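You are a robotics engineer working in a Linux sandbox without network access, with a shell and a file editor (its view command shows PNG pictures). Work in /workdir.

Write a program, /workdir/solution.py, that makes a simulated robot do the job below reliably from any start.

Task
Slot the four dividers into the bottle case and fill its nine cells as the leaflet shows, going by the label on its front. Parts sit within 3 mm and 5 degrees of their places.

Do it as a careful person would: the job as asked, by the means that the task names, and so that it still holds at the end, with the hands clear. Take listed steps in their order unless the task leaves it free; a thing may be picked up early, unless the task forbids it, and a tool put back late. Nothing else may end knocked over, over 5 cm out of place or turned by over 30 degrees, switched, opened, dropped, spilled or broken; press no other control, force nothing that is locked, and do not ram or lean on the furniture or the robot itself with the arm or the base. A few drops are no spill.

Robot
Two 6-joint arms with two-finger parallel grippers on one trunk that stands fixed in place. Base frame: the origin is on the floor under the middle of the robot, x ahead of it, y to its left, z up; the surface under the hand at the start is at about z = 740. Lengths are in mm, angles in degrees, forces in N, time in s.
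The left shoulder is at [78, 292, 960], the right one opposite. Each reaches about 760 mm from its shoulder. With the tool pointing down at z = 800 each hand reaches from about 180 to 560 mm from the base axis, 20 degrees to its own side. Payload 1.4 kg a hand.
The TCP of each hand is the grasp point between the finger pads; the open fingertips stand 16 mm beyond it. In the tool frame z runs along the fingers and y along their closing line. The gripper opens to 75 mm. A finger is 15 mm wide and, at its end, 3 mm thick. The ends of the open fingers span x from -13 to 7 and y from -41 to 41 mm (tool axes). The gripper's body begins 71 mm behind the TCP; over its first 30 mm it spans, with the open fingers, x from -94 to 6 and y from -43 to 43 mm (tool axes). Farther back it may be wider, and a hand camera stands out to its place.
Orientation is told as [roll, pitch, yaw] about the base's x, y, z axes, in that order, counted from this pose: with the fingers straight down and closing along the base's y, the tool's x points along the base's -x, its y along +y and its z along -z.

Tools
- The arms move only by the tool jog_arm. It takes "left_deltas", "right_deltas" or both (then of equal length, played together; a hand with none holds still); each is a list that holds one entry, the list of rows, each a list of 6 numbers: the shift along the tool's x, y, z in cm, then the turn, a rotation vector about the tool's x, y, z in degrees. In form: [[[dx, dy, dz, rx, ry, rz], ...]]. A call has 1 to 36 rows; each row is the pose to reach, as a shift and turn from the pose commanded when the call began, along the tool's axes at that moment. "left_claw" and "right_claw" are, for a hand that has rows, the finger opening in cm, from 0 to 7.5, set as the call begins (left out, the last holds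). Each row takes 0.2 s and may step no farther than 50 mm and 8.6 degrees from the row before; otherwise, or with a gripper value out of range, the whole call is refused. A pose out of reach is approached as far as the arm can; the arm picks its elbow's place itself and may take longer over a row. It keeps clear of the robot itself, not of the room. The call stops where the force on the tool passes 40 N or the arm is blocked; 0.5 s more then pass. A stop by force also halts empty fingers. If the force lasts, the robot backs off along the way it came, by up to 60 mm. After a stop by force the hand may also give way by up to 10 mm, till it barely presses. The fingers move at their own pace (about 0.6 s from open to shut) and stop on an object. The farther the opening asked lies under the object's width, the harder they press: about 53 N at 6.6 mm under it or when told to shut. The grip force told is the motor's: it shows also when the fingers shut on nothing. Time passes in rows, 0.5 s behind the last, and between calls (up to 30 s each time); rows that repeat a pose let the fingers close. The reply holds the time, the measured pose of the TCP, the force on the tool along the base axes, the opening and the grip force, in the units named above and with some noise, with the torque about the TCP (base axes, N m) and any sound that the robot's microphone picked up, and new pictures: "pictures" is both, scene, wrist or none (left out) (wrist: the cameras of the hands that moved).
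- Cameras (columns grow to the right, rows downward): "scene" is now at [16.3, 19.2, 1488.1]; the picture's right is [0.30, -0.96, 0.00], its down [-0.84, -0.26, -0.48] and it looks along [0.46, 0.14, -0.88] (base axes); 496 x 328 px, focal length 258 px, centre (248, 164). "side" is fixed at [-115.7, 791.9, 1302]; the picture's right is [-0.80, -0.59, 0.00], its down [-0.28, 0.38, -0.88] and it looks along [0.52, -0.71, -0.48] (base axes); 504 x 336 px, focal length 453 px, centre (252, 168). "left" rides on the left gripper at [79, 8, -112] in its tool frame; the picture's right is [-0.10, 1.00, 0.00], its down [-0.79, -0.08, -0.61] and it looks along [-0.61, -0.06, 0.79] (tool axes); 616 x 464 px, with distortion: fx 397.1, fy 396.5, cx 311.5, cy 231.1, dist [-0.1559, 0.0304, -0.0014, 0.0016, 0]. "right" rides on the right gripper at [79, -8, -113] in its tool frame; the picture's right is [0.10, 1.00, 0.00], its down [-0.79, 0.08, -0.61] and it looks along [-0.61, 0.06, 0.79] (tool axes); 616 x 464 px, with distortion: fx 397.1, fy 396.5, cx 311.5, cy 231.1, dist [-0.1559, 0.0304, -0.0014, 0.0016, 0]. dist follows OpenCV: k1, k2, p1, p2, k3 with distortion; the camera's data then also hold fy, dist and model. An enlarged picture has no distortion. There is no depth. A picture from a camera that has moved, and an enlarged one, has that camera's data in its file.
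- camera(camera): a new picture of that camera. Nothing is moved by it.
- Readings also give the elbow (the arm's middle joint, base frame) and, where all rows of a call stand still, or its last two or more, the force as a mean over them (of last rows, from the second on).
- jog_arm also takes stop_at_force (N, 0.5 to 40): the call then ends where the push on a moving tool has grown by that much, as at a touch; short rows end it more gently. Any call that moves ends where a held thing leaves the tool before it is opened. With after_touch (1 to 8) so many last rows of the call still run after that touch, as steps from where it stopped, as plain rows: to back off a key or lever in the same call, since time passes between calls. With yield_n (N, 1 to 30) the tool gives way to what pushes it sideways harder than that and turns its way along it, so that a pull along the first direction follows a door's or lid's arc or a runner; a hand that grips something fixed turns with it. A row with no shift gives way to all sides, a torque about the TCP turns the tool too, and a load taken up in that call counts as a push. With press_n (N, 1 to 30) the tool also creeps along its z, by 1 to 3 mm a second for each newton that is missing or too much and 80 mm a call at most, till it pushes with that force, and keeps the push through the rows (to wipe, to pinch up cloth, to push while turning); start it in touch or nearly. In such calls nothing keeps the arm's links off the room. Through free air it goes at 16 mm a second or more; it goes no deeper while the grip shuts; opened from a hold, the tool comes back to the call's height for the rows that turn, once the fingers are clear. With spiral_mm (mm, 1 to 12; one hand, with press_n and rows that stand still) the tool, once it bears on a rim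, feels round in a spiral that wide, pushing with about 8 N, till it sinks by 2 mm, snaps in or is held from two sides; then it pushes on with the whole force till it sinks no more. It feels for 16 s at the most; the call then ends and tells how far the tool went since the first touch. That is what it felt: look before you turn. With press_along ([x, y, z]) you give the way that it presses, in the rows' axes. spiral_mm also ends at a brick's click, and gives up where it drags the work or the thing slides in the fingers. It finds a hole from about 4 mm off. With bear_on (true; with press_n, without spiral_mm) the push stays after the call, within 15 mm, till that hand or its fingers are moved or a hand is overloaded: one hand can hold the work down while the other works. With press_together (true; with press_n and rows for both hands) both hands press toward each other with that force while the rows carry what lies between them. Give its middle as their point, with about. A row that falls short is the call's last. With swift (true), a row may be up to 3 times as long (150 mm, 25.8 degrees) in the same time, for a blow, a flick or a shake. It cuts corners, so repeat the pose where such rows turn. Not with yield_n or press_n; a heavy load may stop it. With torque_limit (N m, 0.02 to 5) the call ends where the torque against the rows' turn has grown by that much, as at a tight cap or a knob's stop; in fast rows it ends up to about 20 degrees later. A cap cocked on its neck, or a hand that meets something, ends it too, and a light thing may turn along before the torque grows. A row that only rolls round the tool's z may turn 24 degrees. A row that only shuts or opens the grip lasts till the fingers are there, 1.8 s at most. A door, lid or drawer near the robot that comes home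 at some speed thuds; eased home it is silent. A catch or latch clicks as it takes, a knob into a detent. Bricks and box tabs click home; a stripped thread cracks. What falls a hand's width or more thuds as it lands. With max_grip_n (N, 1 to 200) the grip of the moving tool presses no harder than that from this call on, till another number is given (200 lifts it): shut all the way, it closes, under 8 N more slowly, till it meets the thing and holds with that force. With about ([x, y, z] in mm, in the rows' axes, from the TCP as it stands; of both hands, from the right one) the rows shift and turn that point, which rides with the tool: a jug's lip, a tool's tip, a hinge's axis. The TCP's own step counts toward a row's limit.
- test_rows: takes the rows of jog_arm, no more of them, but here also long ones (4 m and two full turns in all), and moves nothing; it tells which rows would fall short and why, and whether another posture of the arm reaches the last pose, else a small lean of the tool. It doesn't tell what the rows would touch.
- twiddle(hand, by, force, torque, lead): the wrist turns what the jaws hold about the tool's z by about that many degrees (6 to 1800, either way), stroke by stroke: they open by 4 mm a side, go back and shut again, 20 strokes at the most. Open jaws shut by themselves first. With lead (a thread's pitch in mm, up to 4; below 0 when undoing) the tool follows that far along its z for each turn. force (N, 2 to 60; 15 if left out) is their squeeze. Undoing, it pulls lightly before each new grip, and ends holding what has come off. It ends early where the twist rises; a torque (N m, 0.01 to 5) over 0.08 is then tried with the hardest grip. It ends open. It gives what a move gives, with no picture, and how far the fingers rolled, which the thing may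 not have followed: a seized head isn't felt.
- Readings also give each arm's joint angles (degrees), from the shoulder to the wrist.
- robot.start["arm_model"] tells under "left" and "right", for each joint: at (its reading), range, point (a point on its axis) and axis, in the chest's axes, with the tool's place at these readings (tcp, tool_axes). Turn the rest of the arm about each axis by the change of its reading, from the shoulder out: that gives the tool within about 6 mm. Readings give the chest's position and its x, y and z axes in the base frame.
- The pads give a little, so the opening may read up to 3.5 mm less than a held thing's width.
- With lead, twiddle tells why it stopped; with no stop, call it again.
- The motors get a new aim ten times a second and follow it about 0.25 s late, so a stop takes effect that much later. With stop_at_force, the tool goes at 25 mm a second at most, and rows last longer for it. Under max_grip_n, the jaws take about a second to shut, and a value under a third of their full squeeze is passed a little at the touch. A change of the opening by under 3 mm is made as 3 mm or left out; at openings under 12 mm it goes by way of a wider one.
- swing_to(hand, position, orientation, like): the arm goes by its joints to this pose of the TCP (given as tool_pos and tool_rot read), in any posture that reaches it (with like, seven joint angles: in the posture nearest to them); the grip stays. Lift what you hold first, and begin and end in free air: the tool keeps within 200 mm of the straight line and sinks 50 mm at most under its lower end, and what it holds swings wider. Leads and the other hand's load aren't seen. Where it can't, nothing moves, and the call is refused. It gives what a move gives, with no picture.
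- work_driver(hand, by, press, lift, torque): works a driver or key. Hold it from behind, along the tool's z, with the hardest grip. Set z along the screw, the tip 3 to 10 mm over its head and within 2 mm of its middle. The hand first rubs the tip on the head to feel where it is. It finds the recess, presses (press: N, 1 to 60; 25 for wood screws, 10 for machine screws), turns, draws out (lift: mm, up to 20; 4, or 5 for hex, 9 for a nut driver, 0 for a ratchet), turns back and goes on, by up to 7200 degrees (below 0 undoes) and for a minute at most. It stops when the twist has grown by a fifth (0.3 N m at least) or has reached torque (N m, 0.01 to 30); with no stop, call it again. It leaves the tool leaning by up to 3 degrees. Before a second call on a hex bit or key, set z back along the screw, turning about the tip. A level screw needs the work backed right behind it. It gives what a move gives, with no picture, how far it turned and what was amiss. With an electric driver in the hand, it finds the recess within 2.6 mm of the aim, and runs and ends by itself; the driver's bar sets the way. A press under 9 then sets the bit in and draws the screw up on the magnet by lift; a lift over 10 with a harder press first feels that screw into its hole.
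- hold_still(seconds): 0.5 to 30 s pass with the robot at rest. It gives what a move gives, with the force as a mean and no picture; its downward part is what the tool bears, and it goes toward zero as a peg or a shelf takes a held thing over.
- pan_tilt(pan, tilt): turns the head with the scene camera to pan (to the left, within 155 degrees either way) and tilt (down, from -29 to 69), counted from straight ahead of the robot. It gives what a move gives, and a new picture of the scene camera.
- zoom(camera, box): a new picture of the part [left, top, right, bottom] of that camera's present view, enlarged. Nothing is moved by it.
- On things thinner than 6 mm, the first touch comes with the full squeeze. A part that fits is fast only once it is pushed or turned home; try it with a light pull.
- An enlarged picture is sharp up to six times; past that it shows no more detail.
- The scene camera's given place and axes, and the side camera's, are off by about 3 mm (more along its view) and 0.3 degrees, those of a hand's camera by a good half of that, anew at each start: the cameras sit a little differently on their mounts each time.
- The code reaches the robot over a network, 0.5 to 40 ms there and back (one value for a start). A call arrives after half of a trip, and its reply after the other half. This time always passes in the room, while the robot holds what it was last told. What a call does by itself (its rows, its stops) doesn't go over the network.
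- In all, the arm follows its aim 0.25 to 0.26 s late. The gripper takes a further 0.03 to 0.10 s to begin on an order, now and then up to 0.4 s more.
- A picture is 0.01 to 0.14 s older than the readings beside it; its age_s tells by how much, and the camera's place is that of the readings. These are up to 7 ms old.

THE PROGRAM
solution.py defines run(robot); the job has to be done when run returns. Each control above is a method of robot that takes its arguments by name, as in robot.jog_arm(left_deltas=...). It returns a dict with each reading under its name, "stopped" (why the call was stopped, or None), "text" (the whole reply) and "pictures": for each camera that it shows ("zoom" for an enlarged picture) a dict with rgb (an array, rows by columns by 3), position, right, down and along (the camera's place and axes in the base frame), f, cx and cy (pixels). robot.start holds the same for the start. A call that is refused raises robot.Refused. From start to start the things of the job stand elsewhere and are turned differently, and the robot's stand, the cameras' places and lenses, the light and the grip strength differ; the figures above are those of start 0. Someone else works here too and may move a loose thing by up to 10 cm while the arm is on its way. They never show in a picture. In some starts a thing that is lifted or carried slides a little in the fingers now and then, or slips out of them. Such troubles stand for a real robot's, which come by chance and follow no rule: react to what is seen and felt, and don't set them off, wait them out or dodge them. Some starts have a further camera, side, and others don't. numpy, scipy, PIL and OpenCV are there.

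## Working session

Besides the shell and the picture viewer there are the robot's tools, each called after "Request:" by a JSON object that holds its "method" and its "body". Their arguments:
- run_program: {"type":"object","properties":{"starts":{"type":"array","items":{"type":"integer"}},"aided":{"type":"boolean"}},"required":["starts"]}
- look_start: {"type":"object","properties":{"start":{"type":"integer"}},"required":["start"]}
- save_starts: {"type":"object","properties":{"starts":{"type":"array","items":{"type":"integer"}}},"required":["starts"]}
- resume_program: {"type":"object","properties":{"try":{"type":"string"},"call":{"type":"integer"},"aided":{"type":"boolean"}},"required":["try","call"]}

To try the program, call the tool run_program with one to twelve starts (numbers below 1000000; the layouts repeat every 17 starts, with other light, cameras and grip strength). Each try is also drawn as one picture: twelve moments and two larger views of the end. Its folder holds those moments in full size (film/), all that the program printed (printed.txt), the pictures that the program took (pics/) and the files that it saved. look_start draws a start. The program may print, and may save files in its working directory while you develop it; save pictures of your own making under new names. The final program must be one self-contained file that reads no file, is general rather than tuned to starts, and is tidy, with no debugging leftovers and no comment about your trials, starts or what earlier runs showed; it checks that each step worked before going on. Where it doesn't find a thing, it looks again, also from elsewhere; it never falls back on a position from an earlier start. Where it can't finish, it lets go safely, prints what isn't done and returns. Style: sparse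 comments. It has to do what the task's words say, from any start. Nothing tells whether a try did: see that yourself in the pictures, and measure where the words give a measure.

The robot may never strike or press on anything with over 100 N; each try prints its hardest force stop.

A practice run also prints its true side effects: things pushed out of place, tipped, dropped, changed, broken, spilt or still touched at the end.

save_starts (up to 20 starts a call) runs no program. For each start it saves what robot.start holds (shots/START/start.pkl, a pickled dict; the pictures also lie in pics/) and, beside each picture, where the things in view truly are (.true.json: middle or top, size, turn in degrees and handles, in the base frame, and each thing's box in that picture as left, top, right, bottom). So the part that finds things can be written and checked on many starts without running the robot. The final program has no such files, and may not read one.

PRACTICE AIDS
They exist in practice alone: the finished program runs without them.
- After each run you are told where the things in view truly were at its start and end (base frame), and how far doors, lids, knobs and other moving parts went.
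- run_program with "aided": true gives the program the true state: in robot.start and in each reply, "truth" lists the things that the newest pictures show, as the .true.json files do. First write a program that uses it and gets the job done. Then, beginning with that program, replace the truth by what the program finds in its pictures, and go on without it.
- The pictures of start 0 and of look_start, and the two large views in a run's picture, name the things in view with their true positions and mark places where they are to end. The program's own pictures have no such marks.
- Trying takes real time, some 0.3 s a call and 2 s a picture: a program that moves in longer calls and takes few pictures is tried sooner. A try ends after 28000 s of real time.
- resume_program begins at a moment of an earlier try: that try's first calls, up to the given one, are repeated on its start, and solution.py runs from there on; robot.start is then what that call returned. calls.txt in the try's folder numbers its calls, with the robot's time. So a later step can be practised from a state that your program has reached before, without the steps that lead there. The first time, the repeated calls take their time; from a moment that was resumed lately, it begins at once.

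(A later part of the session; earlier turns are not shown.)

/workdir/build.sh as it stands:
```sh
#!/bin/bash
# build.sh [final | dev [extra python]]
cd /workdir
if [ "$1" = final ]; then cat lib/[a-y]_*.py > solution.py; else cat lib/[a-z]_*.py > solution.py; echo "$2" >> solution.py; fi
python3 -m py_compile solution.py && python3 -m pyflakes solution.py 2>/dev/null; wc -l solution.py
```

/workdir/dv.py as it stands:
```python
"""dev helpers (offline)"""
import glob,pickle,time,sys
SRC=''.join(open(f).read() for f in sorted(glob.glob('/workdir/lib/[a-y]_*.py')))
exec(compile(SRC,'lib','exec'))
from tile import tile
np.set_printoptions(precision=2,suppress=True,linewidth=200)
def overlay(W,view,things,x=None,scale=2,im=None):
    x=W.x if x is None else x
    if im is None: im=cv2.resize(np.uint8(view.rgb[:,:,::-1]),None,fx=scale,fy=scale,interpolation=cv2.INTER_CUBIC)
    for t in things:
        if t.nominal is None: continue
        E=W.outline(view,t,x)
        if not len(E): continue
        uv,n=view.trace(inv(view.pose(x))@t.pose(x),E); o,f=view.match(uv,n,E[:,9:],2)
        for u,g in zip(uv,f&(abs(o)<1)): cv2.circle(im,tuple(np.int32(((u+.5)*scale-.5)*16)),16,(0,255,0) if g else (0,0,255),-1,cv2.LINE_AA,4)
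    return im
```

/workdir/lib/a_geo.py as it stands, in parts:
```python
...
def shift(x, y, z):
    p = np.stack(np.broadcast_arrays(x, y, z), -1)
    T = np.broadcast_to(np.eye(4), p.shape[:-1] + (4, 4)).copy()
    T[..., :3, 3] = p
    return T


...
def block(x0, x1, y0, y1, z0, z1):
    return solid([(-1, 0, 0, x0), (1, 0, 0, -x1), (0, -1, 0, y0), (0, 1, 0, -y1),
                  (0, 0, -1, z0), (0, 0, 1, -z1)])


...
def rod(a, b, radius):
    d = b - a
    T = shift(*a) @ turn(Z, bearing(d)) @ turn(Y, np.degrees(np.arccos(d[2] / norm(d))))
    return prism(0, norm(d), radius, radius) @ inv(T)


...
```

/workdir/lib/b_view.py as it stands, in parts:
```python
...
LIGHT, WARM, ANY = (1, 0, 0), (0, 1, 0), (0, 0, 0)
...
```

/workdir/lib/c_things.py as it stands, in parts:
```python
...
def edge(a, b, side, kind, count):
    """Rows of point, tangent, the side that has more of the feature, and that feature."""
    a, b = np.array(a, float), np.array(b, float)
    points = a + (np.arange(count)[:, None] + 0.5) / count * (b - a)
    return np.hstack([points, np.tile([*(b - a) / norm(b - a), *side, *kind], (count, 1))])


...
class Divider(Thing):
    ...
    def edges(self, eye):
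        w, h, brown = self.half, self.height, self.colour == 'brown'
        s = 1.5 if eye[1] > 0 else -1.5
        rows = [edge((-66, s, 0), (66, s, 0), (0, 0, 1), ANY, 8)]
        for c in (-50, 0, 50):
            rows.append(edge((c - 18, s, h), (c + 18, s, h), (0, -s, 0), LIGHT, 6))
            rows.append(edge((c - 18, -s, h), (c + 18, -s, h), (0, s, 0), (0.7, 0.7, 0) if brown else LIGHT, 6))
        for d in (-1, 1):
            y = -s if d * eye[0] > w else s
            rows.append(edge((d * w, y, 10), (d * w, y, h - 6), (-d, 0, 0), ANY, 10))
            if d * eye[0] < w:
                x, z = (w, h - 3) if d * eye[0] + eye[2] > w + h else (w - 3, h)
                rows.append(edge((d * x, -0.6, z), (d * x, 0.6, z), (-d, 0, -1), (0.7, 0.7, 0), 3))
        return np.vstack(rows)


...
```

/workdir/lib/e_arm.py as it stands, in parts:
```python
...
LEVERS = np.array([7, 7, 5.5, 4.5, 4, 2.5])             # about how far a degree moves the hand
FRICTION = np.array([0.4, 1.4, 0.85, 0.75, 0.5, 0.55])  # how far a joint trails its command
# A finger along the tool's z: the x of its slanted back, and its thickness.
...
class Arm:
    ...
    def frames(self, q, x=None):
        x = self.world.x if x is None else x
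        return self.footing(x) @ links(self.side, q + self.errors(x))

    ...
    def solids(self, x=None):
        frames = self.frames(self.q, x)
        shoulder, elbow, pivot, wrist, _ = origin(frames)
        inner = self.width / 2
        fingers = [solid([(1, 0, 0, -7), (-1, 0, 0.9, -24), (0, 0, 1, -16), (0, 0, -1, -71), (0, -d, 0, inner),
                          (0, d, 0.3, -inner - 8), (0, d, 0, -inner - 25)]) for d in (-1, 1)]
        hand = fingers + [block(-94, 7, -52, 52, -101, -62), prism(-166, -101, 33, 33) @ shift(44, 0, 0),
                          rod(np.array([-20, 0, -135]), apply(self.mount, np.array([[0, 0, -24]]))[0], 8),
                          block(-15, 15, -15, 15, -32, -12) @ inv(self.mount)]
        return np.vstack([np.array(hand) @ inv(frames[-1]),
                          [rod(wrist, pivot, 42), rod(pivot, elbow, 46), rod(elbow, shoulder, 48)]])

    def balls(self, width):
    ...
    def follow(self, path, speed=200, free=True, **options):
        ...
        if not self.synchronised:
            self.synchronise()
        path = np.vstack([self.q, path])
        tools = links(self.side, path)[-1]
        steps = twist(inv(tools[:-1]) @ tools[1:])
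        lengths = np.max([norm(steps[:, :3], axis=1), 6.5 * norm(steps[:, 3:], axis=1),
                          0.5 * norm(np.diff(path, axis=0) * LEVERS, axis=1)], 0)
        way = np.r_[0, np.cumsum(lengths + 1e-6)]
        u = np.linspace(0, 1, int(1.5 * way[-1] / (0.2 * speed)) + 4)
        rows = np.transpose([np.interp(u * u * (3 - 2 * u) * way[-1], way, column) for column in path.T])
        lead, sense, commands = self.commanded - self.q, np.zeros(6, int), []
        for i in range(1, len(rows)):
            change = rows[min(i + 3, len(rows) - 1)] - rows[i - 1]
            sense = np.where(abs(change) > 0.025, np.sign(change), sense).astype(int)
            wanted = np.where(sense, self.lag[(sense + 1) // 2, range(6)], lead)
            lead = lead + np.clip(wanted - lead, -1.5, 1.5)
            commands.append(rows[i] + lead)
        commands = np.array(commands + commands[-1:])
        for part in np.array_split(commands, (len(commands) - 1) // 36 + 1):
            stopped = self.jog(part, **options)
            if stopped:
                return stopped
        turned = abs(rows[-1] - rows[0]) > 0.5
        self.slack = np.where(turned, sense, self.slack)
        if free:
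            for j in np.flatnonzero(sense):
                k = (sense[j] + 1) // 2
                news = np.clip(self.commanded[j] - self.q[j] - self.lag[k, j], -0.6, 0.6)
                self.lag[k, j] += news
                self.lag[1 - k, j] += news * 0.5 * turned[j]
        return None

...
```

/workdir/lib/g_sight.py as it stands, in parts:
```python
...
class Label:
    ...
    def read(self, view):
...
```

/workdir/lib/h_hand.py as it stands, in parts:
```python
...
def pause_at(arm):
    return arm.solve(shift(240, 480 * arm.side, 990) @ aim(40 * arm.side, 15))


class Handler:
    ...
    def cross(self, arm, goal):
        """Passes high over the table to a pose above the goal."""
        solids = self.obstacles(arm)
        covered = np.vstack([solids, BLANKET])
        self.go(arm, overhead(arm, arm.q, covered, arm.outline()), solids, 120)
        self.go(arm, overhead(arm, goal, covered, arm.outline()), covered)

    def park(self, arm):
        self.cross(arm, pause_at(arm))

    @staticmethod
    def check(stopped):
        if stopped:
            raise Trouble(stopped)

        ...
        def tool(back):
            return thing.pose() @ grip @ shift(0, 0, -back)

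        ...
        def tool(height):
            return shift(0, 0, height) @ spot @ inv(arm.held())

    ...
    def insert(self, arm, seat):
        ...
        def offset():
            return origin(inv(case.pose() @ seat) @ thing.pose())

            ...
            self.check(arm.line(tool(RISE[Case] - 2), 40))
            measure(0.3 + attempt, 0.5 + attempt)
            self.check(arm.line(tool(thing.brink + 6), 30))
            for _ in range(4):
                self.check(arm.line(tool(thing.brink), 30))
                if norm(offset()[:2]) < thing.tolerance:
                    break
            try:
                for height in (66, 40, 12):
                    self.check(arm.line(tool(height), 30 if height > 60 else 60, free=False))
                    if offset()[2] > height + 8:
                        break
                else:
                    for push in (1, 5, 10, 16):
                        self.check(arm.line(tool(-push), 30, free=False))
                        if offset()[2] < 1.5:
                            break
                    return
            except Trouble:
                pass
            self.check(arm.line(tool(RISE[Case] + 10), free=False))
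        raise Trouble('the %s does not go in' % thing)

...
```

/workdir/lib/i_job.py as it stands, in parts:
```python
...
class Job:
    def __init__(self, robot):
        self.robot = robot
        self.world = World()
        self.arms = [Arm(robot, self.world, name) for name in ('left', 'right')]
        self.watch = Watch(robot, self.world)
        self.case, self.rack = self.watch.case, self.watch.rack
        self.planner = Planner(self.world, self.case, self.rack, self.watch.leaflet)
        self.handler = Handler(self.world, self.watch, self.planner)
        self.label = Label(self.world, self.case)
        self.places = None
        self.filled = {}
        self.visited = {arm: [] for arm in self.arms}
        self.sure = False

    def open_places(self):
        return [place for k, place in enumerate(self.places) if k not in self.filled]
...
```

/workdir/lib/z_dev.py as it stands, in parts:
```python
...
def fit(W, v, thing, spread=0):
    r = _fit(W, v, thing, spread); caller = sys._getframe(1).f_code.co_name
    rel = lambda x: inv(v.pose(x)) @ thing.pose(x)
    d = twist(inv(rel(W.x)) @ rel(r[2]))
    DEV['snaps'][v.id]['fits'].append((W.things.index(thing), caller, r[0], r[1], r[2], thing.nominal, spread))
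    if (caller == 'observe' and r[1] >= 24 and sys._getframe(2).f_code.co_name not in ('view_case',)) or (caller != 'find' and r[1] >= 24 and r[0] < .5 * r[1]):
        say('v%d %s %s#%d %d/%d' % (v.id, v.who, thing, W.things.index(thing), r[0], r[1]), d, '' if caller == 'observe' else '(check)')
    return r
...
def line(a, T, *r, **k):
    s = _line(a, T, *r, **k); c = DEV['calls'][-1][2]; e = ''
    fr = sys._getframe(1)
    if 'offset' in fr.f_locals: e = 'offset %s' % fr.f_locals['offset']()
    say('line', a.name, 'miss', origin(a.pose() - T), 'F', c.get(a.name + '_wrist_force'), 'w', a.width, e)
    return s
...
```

View /workdir/pics/a.png

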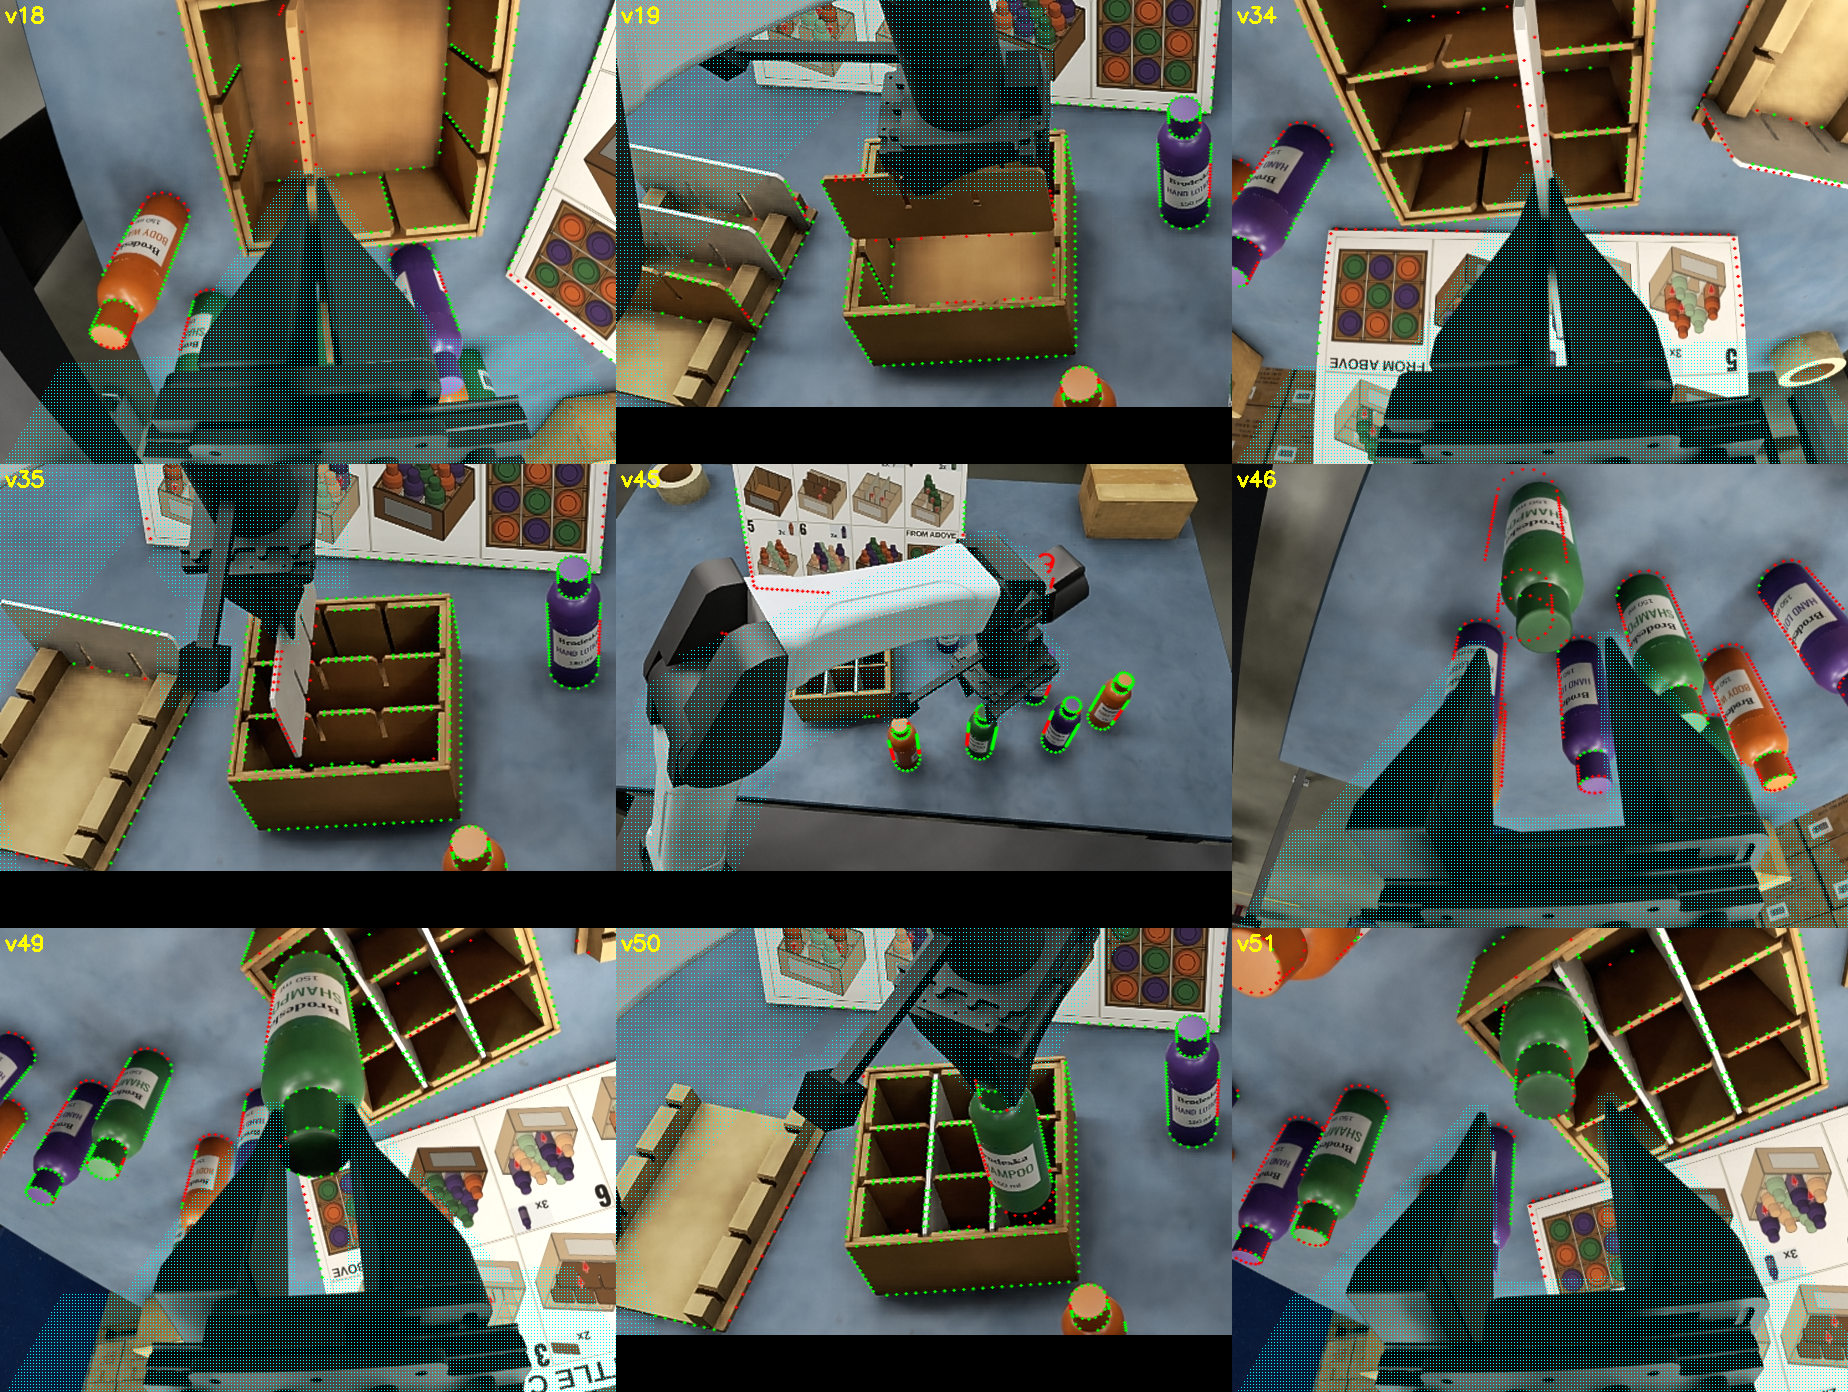

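```bash
cd /workdir && export OMP_NUM_THREADS=1 && cat > ed.py <<'E'
def sub(name,old,new,count=1):
    import glob
    p=glob.glob('/workdir/lib/%s_*.py'%name)[0]; s=open(p).read()
    assert old in s,(name,old[:60]); open(p,'w').write(s.replace(old,new,count))
def between(name,a,b,new):
    import glob
    p=glob.glob('/workdir/lib/%s_*.py'%name)[0]; s=open(p).read(); i=s.index(a); j=s.index(b,i) if b else len(s)
    open(p,'w').write(s[:i]+new+s[j:])
E
python3 - <<'E'
from ed import *
sub('e',"""        u = np.linspace(0, 1, int(1.5 * way[-1] / (0.2 * speed)) + 4)
        rows = np.transpose([np.interp(u * u * (3 - 2 * u) * way[-1], way, column) for column in path.T])
""","""        beats = np.arange(int(way[-1] / (0.2 * speed)) + 4) + 0.5
        done = np.r_[0, np.cumsum(np.minimum(np.minimum(beats, beats[::-1]), 3))]
        rows = np.transpose([np.interp(done / done[-1] * way[-1], way, column) for column in path.T])
""")
sub('e',"news = np.clip(self.commanded[j] - self.q[j] - self.lag[k, j], -0.6, 0.6)","news = 0.6 * np.clip(self.commanded[j] - self.q[j] - self.lag[k, j], -1, 1)")
sub('e',"self.lag[1 - k, j] += news * 0.5 * turned[j]","self.lag[1 - k, j] += news * (0.8 if j == 1 else 0.3) * turned[j]")
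sub('e',"FRICTION = np.array([0.4, 1.4, 0.85, 0.75, 0.5, 0.55])","FRICTION = np.array([0.35, 1.2, 0.6, 0.55, 0.5, 0.45])")
sub('e',"""        return np.vstack([np.array(hand) @ inv(frames[-1]),
                          [rod(wrist, pivot, 42), rod(pivot, elbow, 46), rod(elbow, shoulder, 48)]])
""","""        housings = [block(-45, 80, -40, 40, -110, 45) @ inv(frames[2] @ frames[2][3, 3] ** 0 * 1), block(-55, 60, -65, 65, -55, 95) @ inv(frames[1])]
        return np.vstack([np.array(hand) @ inv(frames[-1]), housings,
                          [rod(wrist, pivot, 42), rod(pivot, elbow + frames[1][:3, 2] * 0, 48), rod(elbow, shoulder, 50)]])
""")
sub('e',"inv(frames[2] @ frames[2][3, 3] ** 0 * 1)","inv(frames[3] @ shift(0, 0, 74))")
sub('c',"""            rows.append(edge((c - 18, s, h), (c + 18, s, h), (0, -s, 0), LIGHT, 6))
            rows.append(edge((c - 18, -s, h), (c + 18, -s, h), (0, s, 0), (0.7, 0.7, 0) if brown else LIGHT, 6))
""","""            rows.append(edge((c - 18, s, h), (c + 18, s, h), (0, -s, 0), LIGHT, count))
            rows.append(edge((c - 18, -s, h), (c + 18, -s, h), (0, s, 0), (0.7, 0.7, 0) if brown else LIGHT, count))
""")
sub('c',"""        s = 1.5 if eye[1] > 0 else -1.5
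        rows = [edge((-66, s, 0), (66, s, 0), (0, 0, 1), ANY, 8)]
""","""        s, count = np.copysign(1.5, eye[1]), 6 if norm(eye) > 250 else 12
        rows = [edge((-66, s, 0), (66, s, 0), (0, 0, 1), ANY, 14)]
""")
sub('z',"r[0], r[1], r[2], thing.nominal, spread","r[0], r[1], r[2].copy(), thing.nominal, spread")
sub('h',"""        self.cross(arm, pause_at(arm))
""","""        if norm((pause_at(arm) - arm.q) * LEVERS) > 90:
            self.cross(arm, pause_at(arm))
""")
sub('h',"""                    for push in (1, 5, 10, 16):
                        self.check(arm.line(tool(-push), 30, free=False))
                        if offset()[2] < 1.5:
                            break
""","""                    for push in (2, 8, 16):
                        self.check(arm.line(tool(-push), 30, free=False))
                        if offset()[2] < 3:
                            break
""")
sub('h',"for height in (66, 40, 12):","for height in (66, 35, 10):")
sub('i',"        self.sure = False\n\n    def open","        self.sure = self.stopover = False\n\n    def open")
E
python3 rp.py 011 13 16 29 45 47 40 -a
```

```text
(no output)
```

View /workdir/pics/a.png

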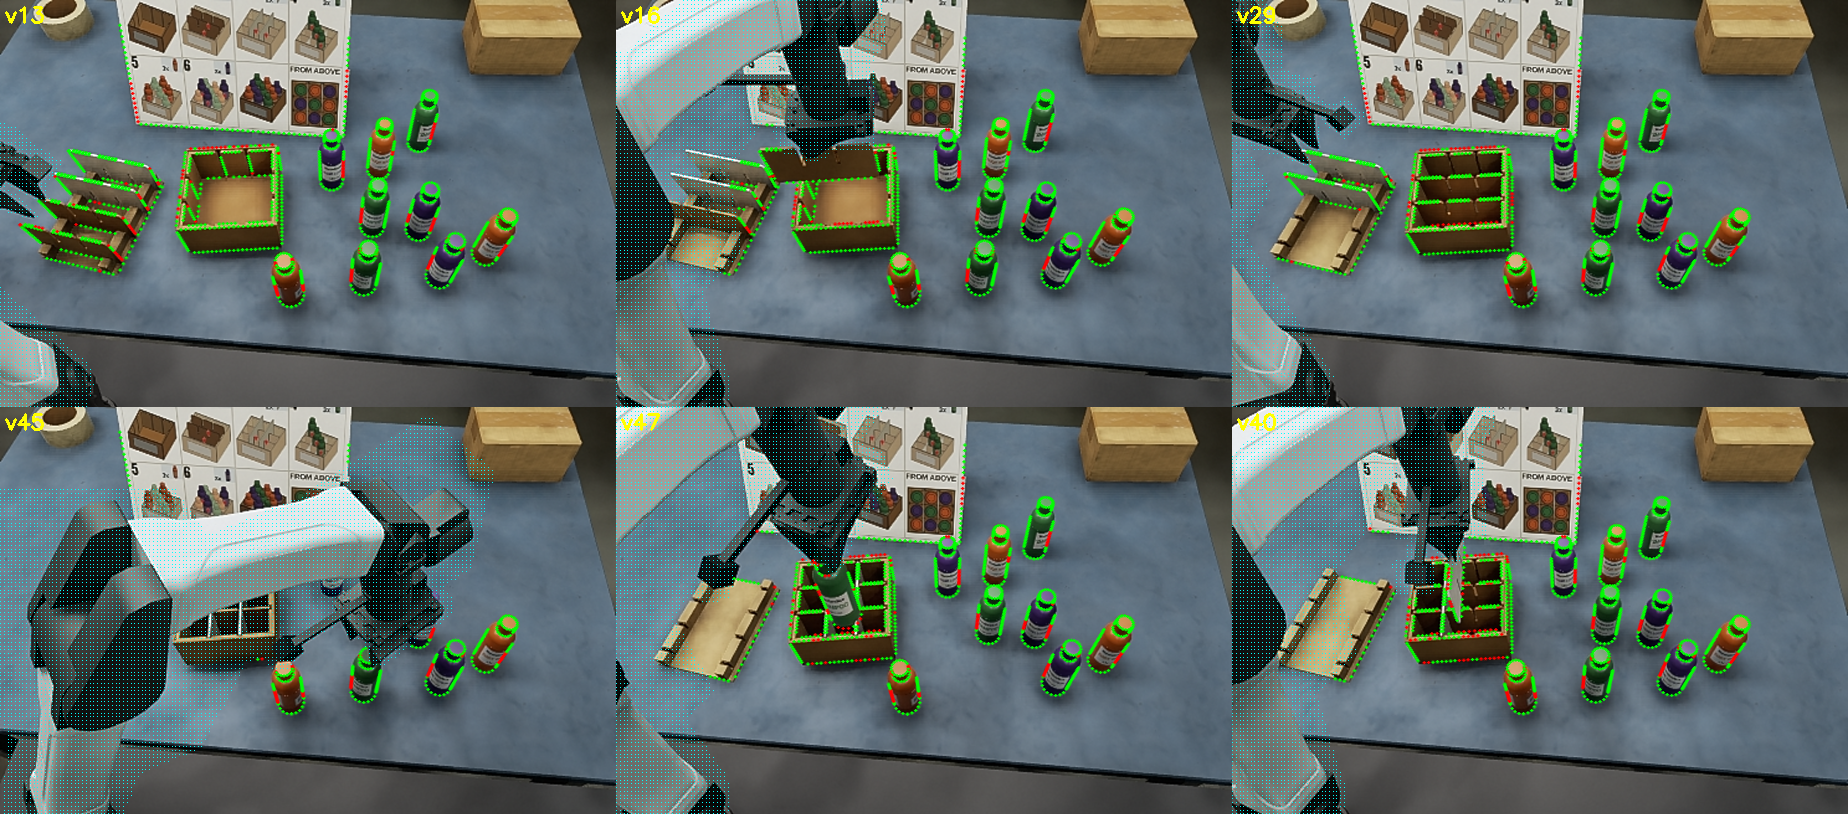

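```bash
cd /workdir && python3 - <<'E'
from ed import *
sub('e',"block(-55, 60, -65, 65, -55, 95)","block(-48, 50, -55, 55, -45, 90)")
sub('e',"elbow + frames[1][:3, 2] * 0, 48)","elbow, 48)")
E
./build.sh dev
```

```text
1695 solution.py
```

Request:
{"method": "run_program", "body": {"starts": [1,4,9], "aided": true}}

```text
start 1: the program ran to its end; ended at 35 s after 25 calls; force stops 0; side effects: none; picture: runs/012_start1/film.png
truly, at the start (base frame, mm): bottle case middle [496.0, 177.0, 783.0], turned -80.0 degrees; divider middle [382.0, 390.0, 785.0], turned -83.0 degrees; divider middle [432.0, 397.0, 785.0], turned -83.0 degrees; divider middle [481.0, 403.0, 785.0], turned -83.0 degrees; divider middle [531.0, 410.0, 785.0], turned -83.0 degrees; body wash bottle middle [369.0, -22.0, 808.0], turned 161.0 degrees; shampoo bottle middle [414.0, -104.0, 808.0], turned -135.0 degrees; hand lotion bottle middle [454.0, -173.0, 808.0], turned -90.0 degrees; shampoo bottle middle [462.0, -14.0, 808.0], turned -95.0 degrees; hand lotion bottle middle [535.0, -95.0, 808.0], turned -127.0 degrees; body wash bottle middle [539.0, -178.0, 808.0], turned -68.0 degrees; hand lotion bottle middle [594.0, -12.0, 808.0], turned 175.0 degrees; body wash bottle middle [611.0, -83.0, 808.0], turned -18.0 degrees; shampoo bottle middle [722.0, -193.0, 808.0], turned 0.0 degrees; divider holder middle [457.0, 400.0, 754.0], turned -83.0 degrees
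truly, at the end (base frame, mm): bottle case middle [496.0, 177.0, 783.0], turned -80.0 degrees; divider middle [382.0, 390.0, 785.0], turned -83.0 degrees; divider middle [432.0, 397.0, 785.0], turned -83.0 degrees; divider middle [481.0, 403.0, 785.0], turned -83.0 degrees; divider middle [531.0, 410.0, 785.0], turned -83.0 degrees; body wash bottle middle [369.0, -22.0, 808.0], turned 161.0 degrees; shampoo bottle middle [414.0, -104.0, 808.0], turned -135.0 degrees; hand lotion bottle middle [454.0, -173.0, 808.0], turned -90.0 degrees; shampoo bottle middle [462.0, -14.0, 808.0], turned -95.0 degrees; hand lotion bottle middle [535.0, -95.0, 808.0], turned -127.0 degrees; body wash bottle middle [539.0, -178.0, 808.0], turned -68.0 degrees; hand lotion bottle middle [594.0, -12.0, 808.0], turned 175.0 degrees; body wash bottle middle [611.0, -83.0, 808.0], turned -18.0 degrees; shampoo bottle middle [722.0, -193.0, 808.0], turned 0.0 degrees; divider holder middle [457.0, 400.0, 754.0], turned -83.0 degrees
Traceback (most recent call last):
  File "solution.py", line 1685, in run
    try: job.work()
         ~~~~~~~~^^
  File "solution.py", line 1596, in work
    self.handler.park(arm)
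    ~~~~~~~~~~~~~~~~~^^^^^
  File "solution.py", line 1278, in park
    self.cross(arm, pause_at(arm))
    ~~~~~~~~~~^^^^^^^^^^^^^^^^^^^^
  File "solution.py", line 1274, in cross
    self.go(arm, overhead(arm, goal, covered, arm.outline()), covered)
    ~~~~~~~^^^^^^^^^^^^^^^^^^^^^^^^^^^^^^^^^^^^^^^^^^^^^^^^^^^^^^^^^^^
  File "solution.py", line 1267, in go
    self.check(arm.follow([corner], speed))
               ~~~~~~~~~~^^^^^^^^^^^^^^^^^
  File "solution.py", line 806, in follow
    stopped = self.jog(part, **options)
  File "solution.py", line 775, in jog
    reply = self.robot.jog_arm(**options)
  File "solution.py", line 1618, in f
    try: r = getattr(s.r, name)(**k)
             ~~~~~~~~~~~~~~~~~~^^^^^
Refused: row 4 steps farther than a row can; nothing moved

  18   34.3 END filled 0 calls 18 pics 8 real 47 cpu 11
Trouble: row 4 steps farther than a row can; nothing moved
Trouble: row 4 steps farther than a row can; nothing moved
Trouble: row 4 steps farther than a row can; nothing moved
Trouble: row 4 steps farther than a row can; nothing moved
Trouble: row 4 steps farther than a row can; nothing moved
Trouble: row 4 steps farther than a row can; nothing moved

start 4: the program ran to its end; ended at 68 s after 38 calls; force stops 0; side effects: none; picture: runs/012_start4/film.png
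truly, at the start (base frame, mm): bottle case middle [422.0, -29.0, 783.0], turned -77.0 degrees; divider middle [269.0, 167.0, 785.0], turned -93.0 degrees; divider middle [319.0, 165.0, 785.0], turned -93.0 degrees; divider middle [369.0, 162.0, 785.0], turned -93.0 degrees; divider middle [419.0, 160.0, 785.0], turned -93.0 degrees; body wash bottle middle [307.0, -178.0, 808.0], turned -140.0 degrees; shampoo bottle middle [268.0, -256.0, 808.0], turned -158.0 degrees; hand lotion bottle middle [344.0, -374.0, 808.0], turned -138.0 degrees; shampoo bottle middle [427.0, -197.0, 808.0], turned -121.0 degrees; hand lotion bottle middle [374.0, -297.0, 808.0], turned -75.0 degrees; body wash bottle middle [434.0, -377.0, 808.0], turned -82.0 degrees; hand lotion bottle middle [557.0, -220.0, 808.0], turned -39.0 degrees; body wash bottle middle [593.0, -306.0, 808.0], turned -38.0 degrees; shampoo bottle middle [646.0, -380.0, 808.0], turned -40.0 degrees; divider holder middle [344.0, 163.0, 754.0], turned -93.0 degrees; leaflet middle [654.0, 85.0, 873.0], turned -86.0 degrees
truly, at the end (base frame, mm): bottle case middle [422.0, -29.0, 783.0], turned -77.0 degrees; divider middle [269.0, 167.0, 785.0], turned -93.0 degrees; divider middle [319.0, 165.0, 785.0], turned -93.0 degrees; divider middle [369.0, 162.0, 785.0], turned -93.0 degrees; divider middle [419.0, 160.0, 785.0], turned -93.0 degrees; body wash bottle middle [307.0, -178.0, 808.0], turned -140.0 degrees; shampoo bottle middle [268.0, -256.0, 808.0], turned -158.0 degrees; hand lotion bottle middle [344.0, -374.0, 808.0], turned -138.0 degrees; shampoo bottle middle [427.0, -197.0, 808.0], turned -121.0 degrees; hand lotion bottle middle [374.0, -297.0, 808.0], turned -75.0 degrees; body wash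 bottle middle [434.0, -377.0, 808.0], turned -82.0 degrees; hand lotion bottle middle [557.0, -220.0, 808.0], turned -39.0 degrees; body wash bottle middle [593.0, -306.0, 808.0], turned -38.0 degrees; shampoo bottle middle [646.0, -380.0, 808.0], turned -40.0 degrees; divider holder middle [344.0, 163.0, 754.0], turned -93.0 degrees; leaflet middle [654.0, 85.0, 873.0], turned -86.0 degrees
Traceback (most recent call last):
  File "solution.py", line 1685, in run
    try: job.work()
         ~~~~~~~~^^
  File "solution.py", line 1596, in work
    self.handler.park(arm)
    ~~~~~~~~~~~~~~~~~^^^^^
  File "solution.py", line 1278, in park
    self.cross(arm, pause_at(arm))
    ~~~~~~~~~~^^^^^^^^^^^^^^^^^^^^
  File "solution.py", line 1274, in cross
    self.go(arm, overhead(arm, goal, covered, arm.outline()), covered)
    ~~~~~~~^^^^^^^^^^^^^^^^^^^^^^^^^^^^^^^^^^^^^^^^^^^^^^^^^^^^^^^^^^^
  File "solution.py", line 1267, in go
    self.check(arm.follow([corner], speed))
               ~~~~~~~~~~^^^^^^^^^^^^^^^^^
  File "solution.py", line 806, in follow
    stopped = self.jog(part, **options)
  File "solution.py", line 775, in jog
    reply = self.robot.jog_arm(**options)
  File "solution.py", line 1618, in f
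    try: r = getattr(s.r, name)(**k)
             ~~~~~~~~~~~~~~~~~~^^^^^
Refused: row 4 steps farther than a row can; nothing moved

  31   66.7 END filled 0 calls 31 pics 13 real 76 cpu 14
Trouble: row 4 steps farther than a row can; nothing moved
Trouble: row 4 steps farther than a row can; nothing moved
Trouble: row 4 steps farther than a row can; nothing moved
Trouble: row 4 steps farther than a row can; nothing moved
Trouble: row 4 steps farther than a row can; nothing moved
Trouble: row 4 steps farther than a row can; nothing moved

start 9: the program ran to its end; ended at 622 s after 379 calls; force stops 0; side effects: none; picture: runs/012_start9/film.png
truly, at the start (base frame, mm): bottle case middle [514.0, 153.0, 783.0], turned 90.0 degrees; divider middle [479.0, 390.0, 785.0], turned -107.0 degrees; divider middle [527.0, 376.0, 785.0], turned -107.0 degrees; divider middle [575.0, 361.0, 785.0], turned -107.0 degrees; divider middle [623.0, 347.0, 785.0], turned -107.0 degrees; body wash bottle middle [436.0, 8.0, 808.0], turned -167.0 degrees; shampoo bottle middle [308.0, -146.0, 808.0], turned 172.0 degrees; hand lotion bottle middle [299.0, -269.0, 808.0], turned 29.0 degrees; shampoo bottle middle [356.0, -16.0, 808.0], turned -127.0 degrees; hand lotion bottle middle [421.0, -119.0, 808.0], turned -68.0 degrees; body wash bottle middle [483.0, -264.0, 808.0], turned -31.0 degrees; hand lotion bottle middle [604.0, -107.0, 808.0], turned -37.0 degrees; body wash bottle middle [572.0, -204.0, 808.0], turned -14.0 degrees; shampoo bottle middle [629.0, -275.0, 808.0], turned 4.0 degrees; divider holder middle [551.0, 369.0, 754.0], turned -107.0 degrees
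truly, at the end (base frame, mm): bottle case middle [471.0, 172.0, 783.0], turned 90.0 degrees; divider middle [446.0, 172.0, 783.0], turned 90.0 degrees; divider middle [495.0, 173.0, 783.0], turned 90.0 degrees; divider middle [471.0, 197.0, 783.0], turned -180.0 degrees; divider middle [471.0, 148.0, 783.0], turned -180.0 degrees; body wash bottle middle [436.0, 8.0, 808.0], turned -167.0 degrees; shampoo bottle middle [471.0, 172.0, 812.0], turned -127.0 degrees; hand lotion bottle middle [299.0, -269.0, 808.0], turned 29.0 degrees; shampoo bottle middle [421.0, 125.0, 812.0], turned -105.0 degrees; hand lotion bottle middle [421.0, -119.0, 808.0], turned -68.0 degrees; body wash bottle middle [483.0, -264.0, 808.0], turned -31.0 degrees; hand lotion bottle middle [604.0, -107.0, 808.0], turned -37.0 degrees; body wash bottle middle [572.0, -204.0, 808.0], turned -14.0 degrees; shampoo bottle middle [348.0, 405.0, 808.0], turned 74.0 degrees; divider holder middle [508.0, 368.0, 754.0], turned -108.0 degrees
Traceback (most recent call last):
  File "solution.py", line 1685, in run
    try: job.work()
         ~~~~~~~~^^
  File "solution.py", line 1596, in work
    self.handler.park(arm)
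    ~~~~~~~~~~~~~~~~~^^^^^
  File "solution.py", line 1278, in park
    self.cross(arm, pause_at(arm))
    ~~~~~~~~~~^^^^^^^^^^^^^^^^^^^^
  File "solution.py", line 1274, in cross
    self.go(arm, overhead(arm, goal, covered, arm.outline()), covered)
    ~~~~~~~^^^^^^^^^^^^^^^^^^^^^^^^^^^^^^^^^^^^^^^^^^^^^^^^^^^^^^^^^^^
  File "solution.py", line 1267, in go
    self.check(arm.follow([corner], speed))
               ~~~~~~~~~~^^^^^^^^^^^^^^^^^
  File "solution.py", line 806, in follow
    stopped = self.jog(part, **options)
  File "solution.py", line 775, in jog
    reply = self.robot.jog_arm(**options)
  File "solution.py", line 1618, in f
    try: r = getattr(s.r, name)(**k)
             ~~~~~~~~~~~~~~~~~~^^^^^
Refused: row 3 steps farther than a row can; nothing moved

 373  621.1 END filled 6 calls 373 pics 100 real 695 cpu 44
Trouble: the hand did not get round the white divider
Trouble: row 3 steps farther than a row can; nothing moved
Trouble: row 3 steps farther than a row can; nothing moved
Trouble: row 3 steps farther than a row can; nothing moved
Trouble: row 3 steps farther than a row can; nothing moved
Trouble: row 3 steps farther than a row can; nothing moved
```

```bash
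cd /workdir && ls && wc -l lib/*.py && cat build.sh ed.py
```

```text
__pycache__
build.sh
cal12.pkl
dv.py
ed.py
exp
g1.py
g2.py
g3.py
g4.py
g5.py
g6.py
kin0.py
lib
mk.sh
o1.txt
o2.txt
pics
reach.py
rp.py
runs
shots
solution.py
src
start0
survey.pkl
t1.py
t2.py
t3.py
t4.py
t5.py
t6.py
t7.py
t8.py
tile.py
truth.py
  135 lib/a_geo.py
   98 lib/b_view.py
  210 lib/c_things.py
  188 lib/d_world.py
  216 lib/e_arm.py
  260 lib/f_plan.py
  135 lib/g_sight.py
  207 lib/h_hand.py
  155 lib/i_job.py
   90 lib/z_dev.py
 1694 total
#!/bin/bash
# build.sh [final | dev [extra python]]
cd /workdir
if [ "$1" = final ]; then cat lib/[a-y]_*.py > solution.py; else cat lib/[a-z]_*.py > solution.py; echo "$2" >> solution.py; fi
python3 -m py_compile solution.py && python3 -m pyflakes solution.py 2>/dev/null; wc -l solution.py
def sub(name,old,new,count=1):
    import glob
    p=glob.glob('/workdir/lib/%s_*.py'%name)[0]; s=open(p).read()
    assert old in s,(name,old[:60]); open(p,'w').write(s.replace(old,new,count))
def between(name,a,b,new):
    import glob
    p=glob.glob('/workdir/lib/%s_*.py'%name)[0]; s=open(p).read(); i=s.index(a); j=s.index(b,i) if b else len(s)
    open(p,'w').write(s[:i]+new+s[j:])
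```

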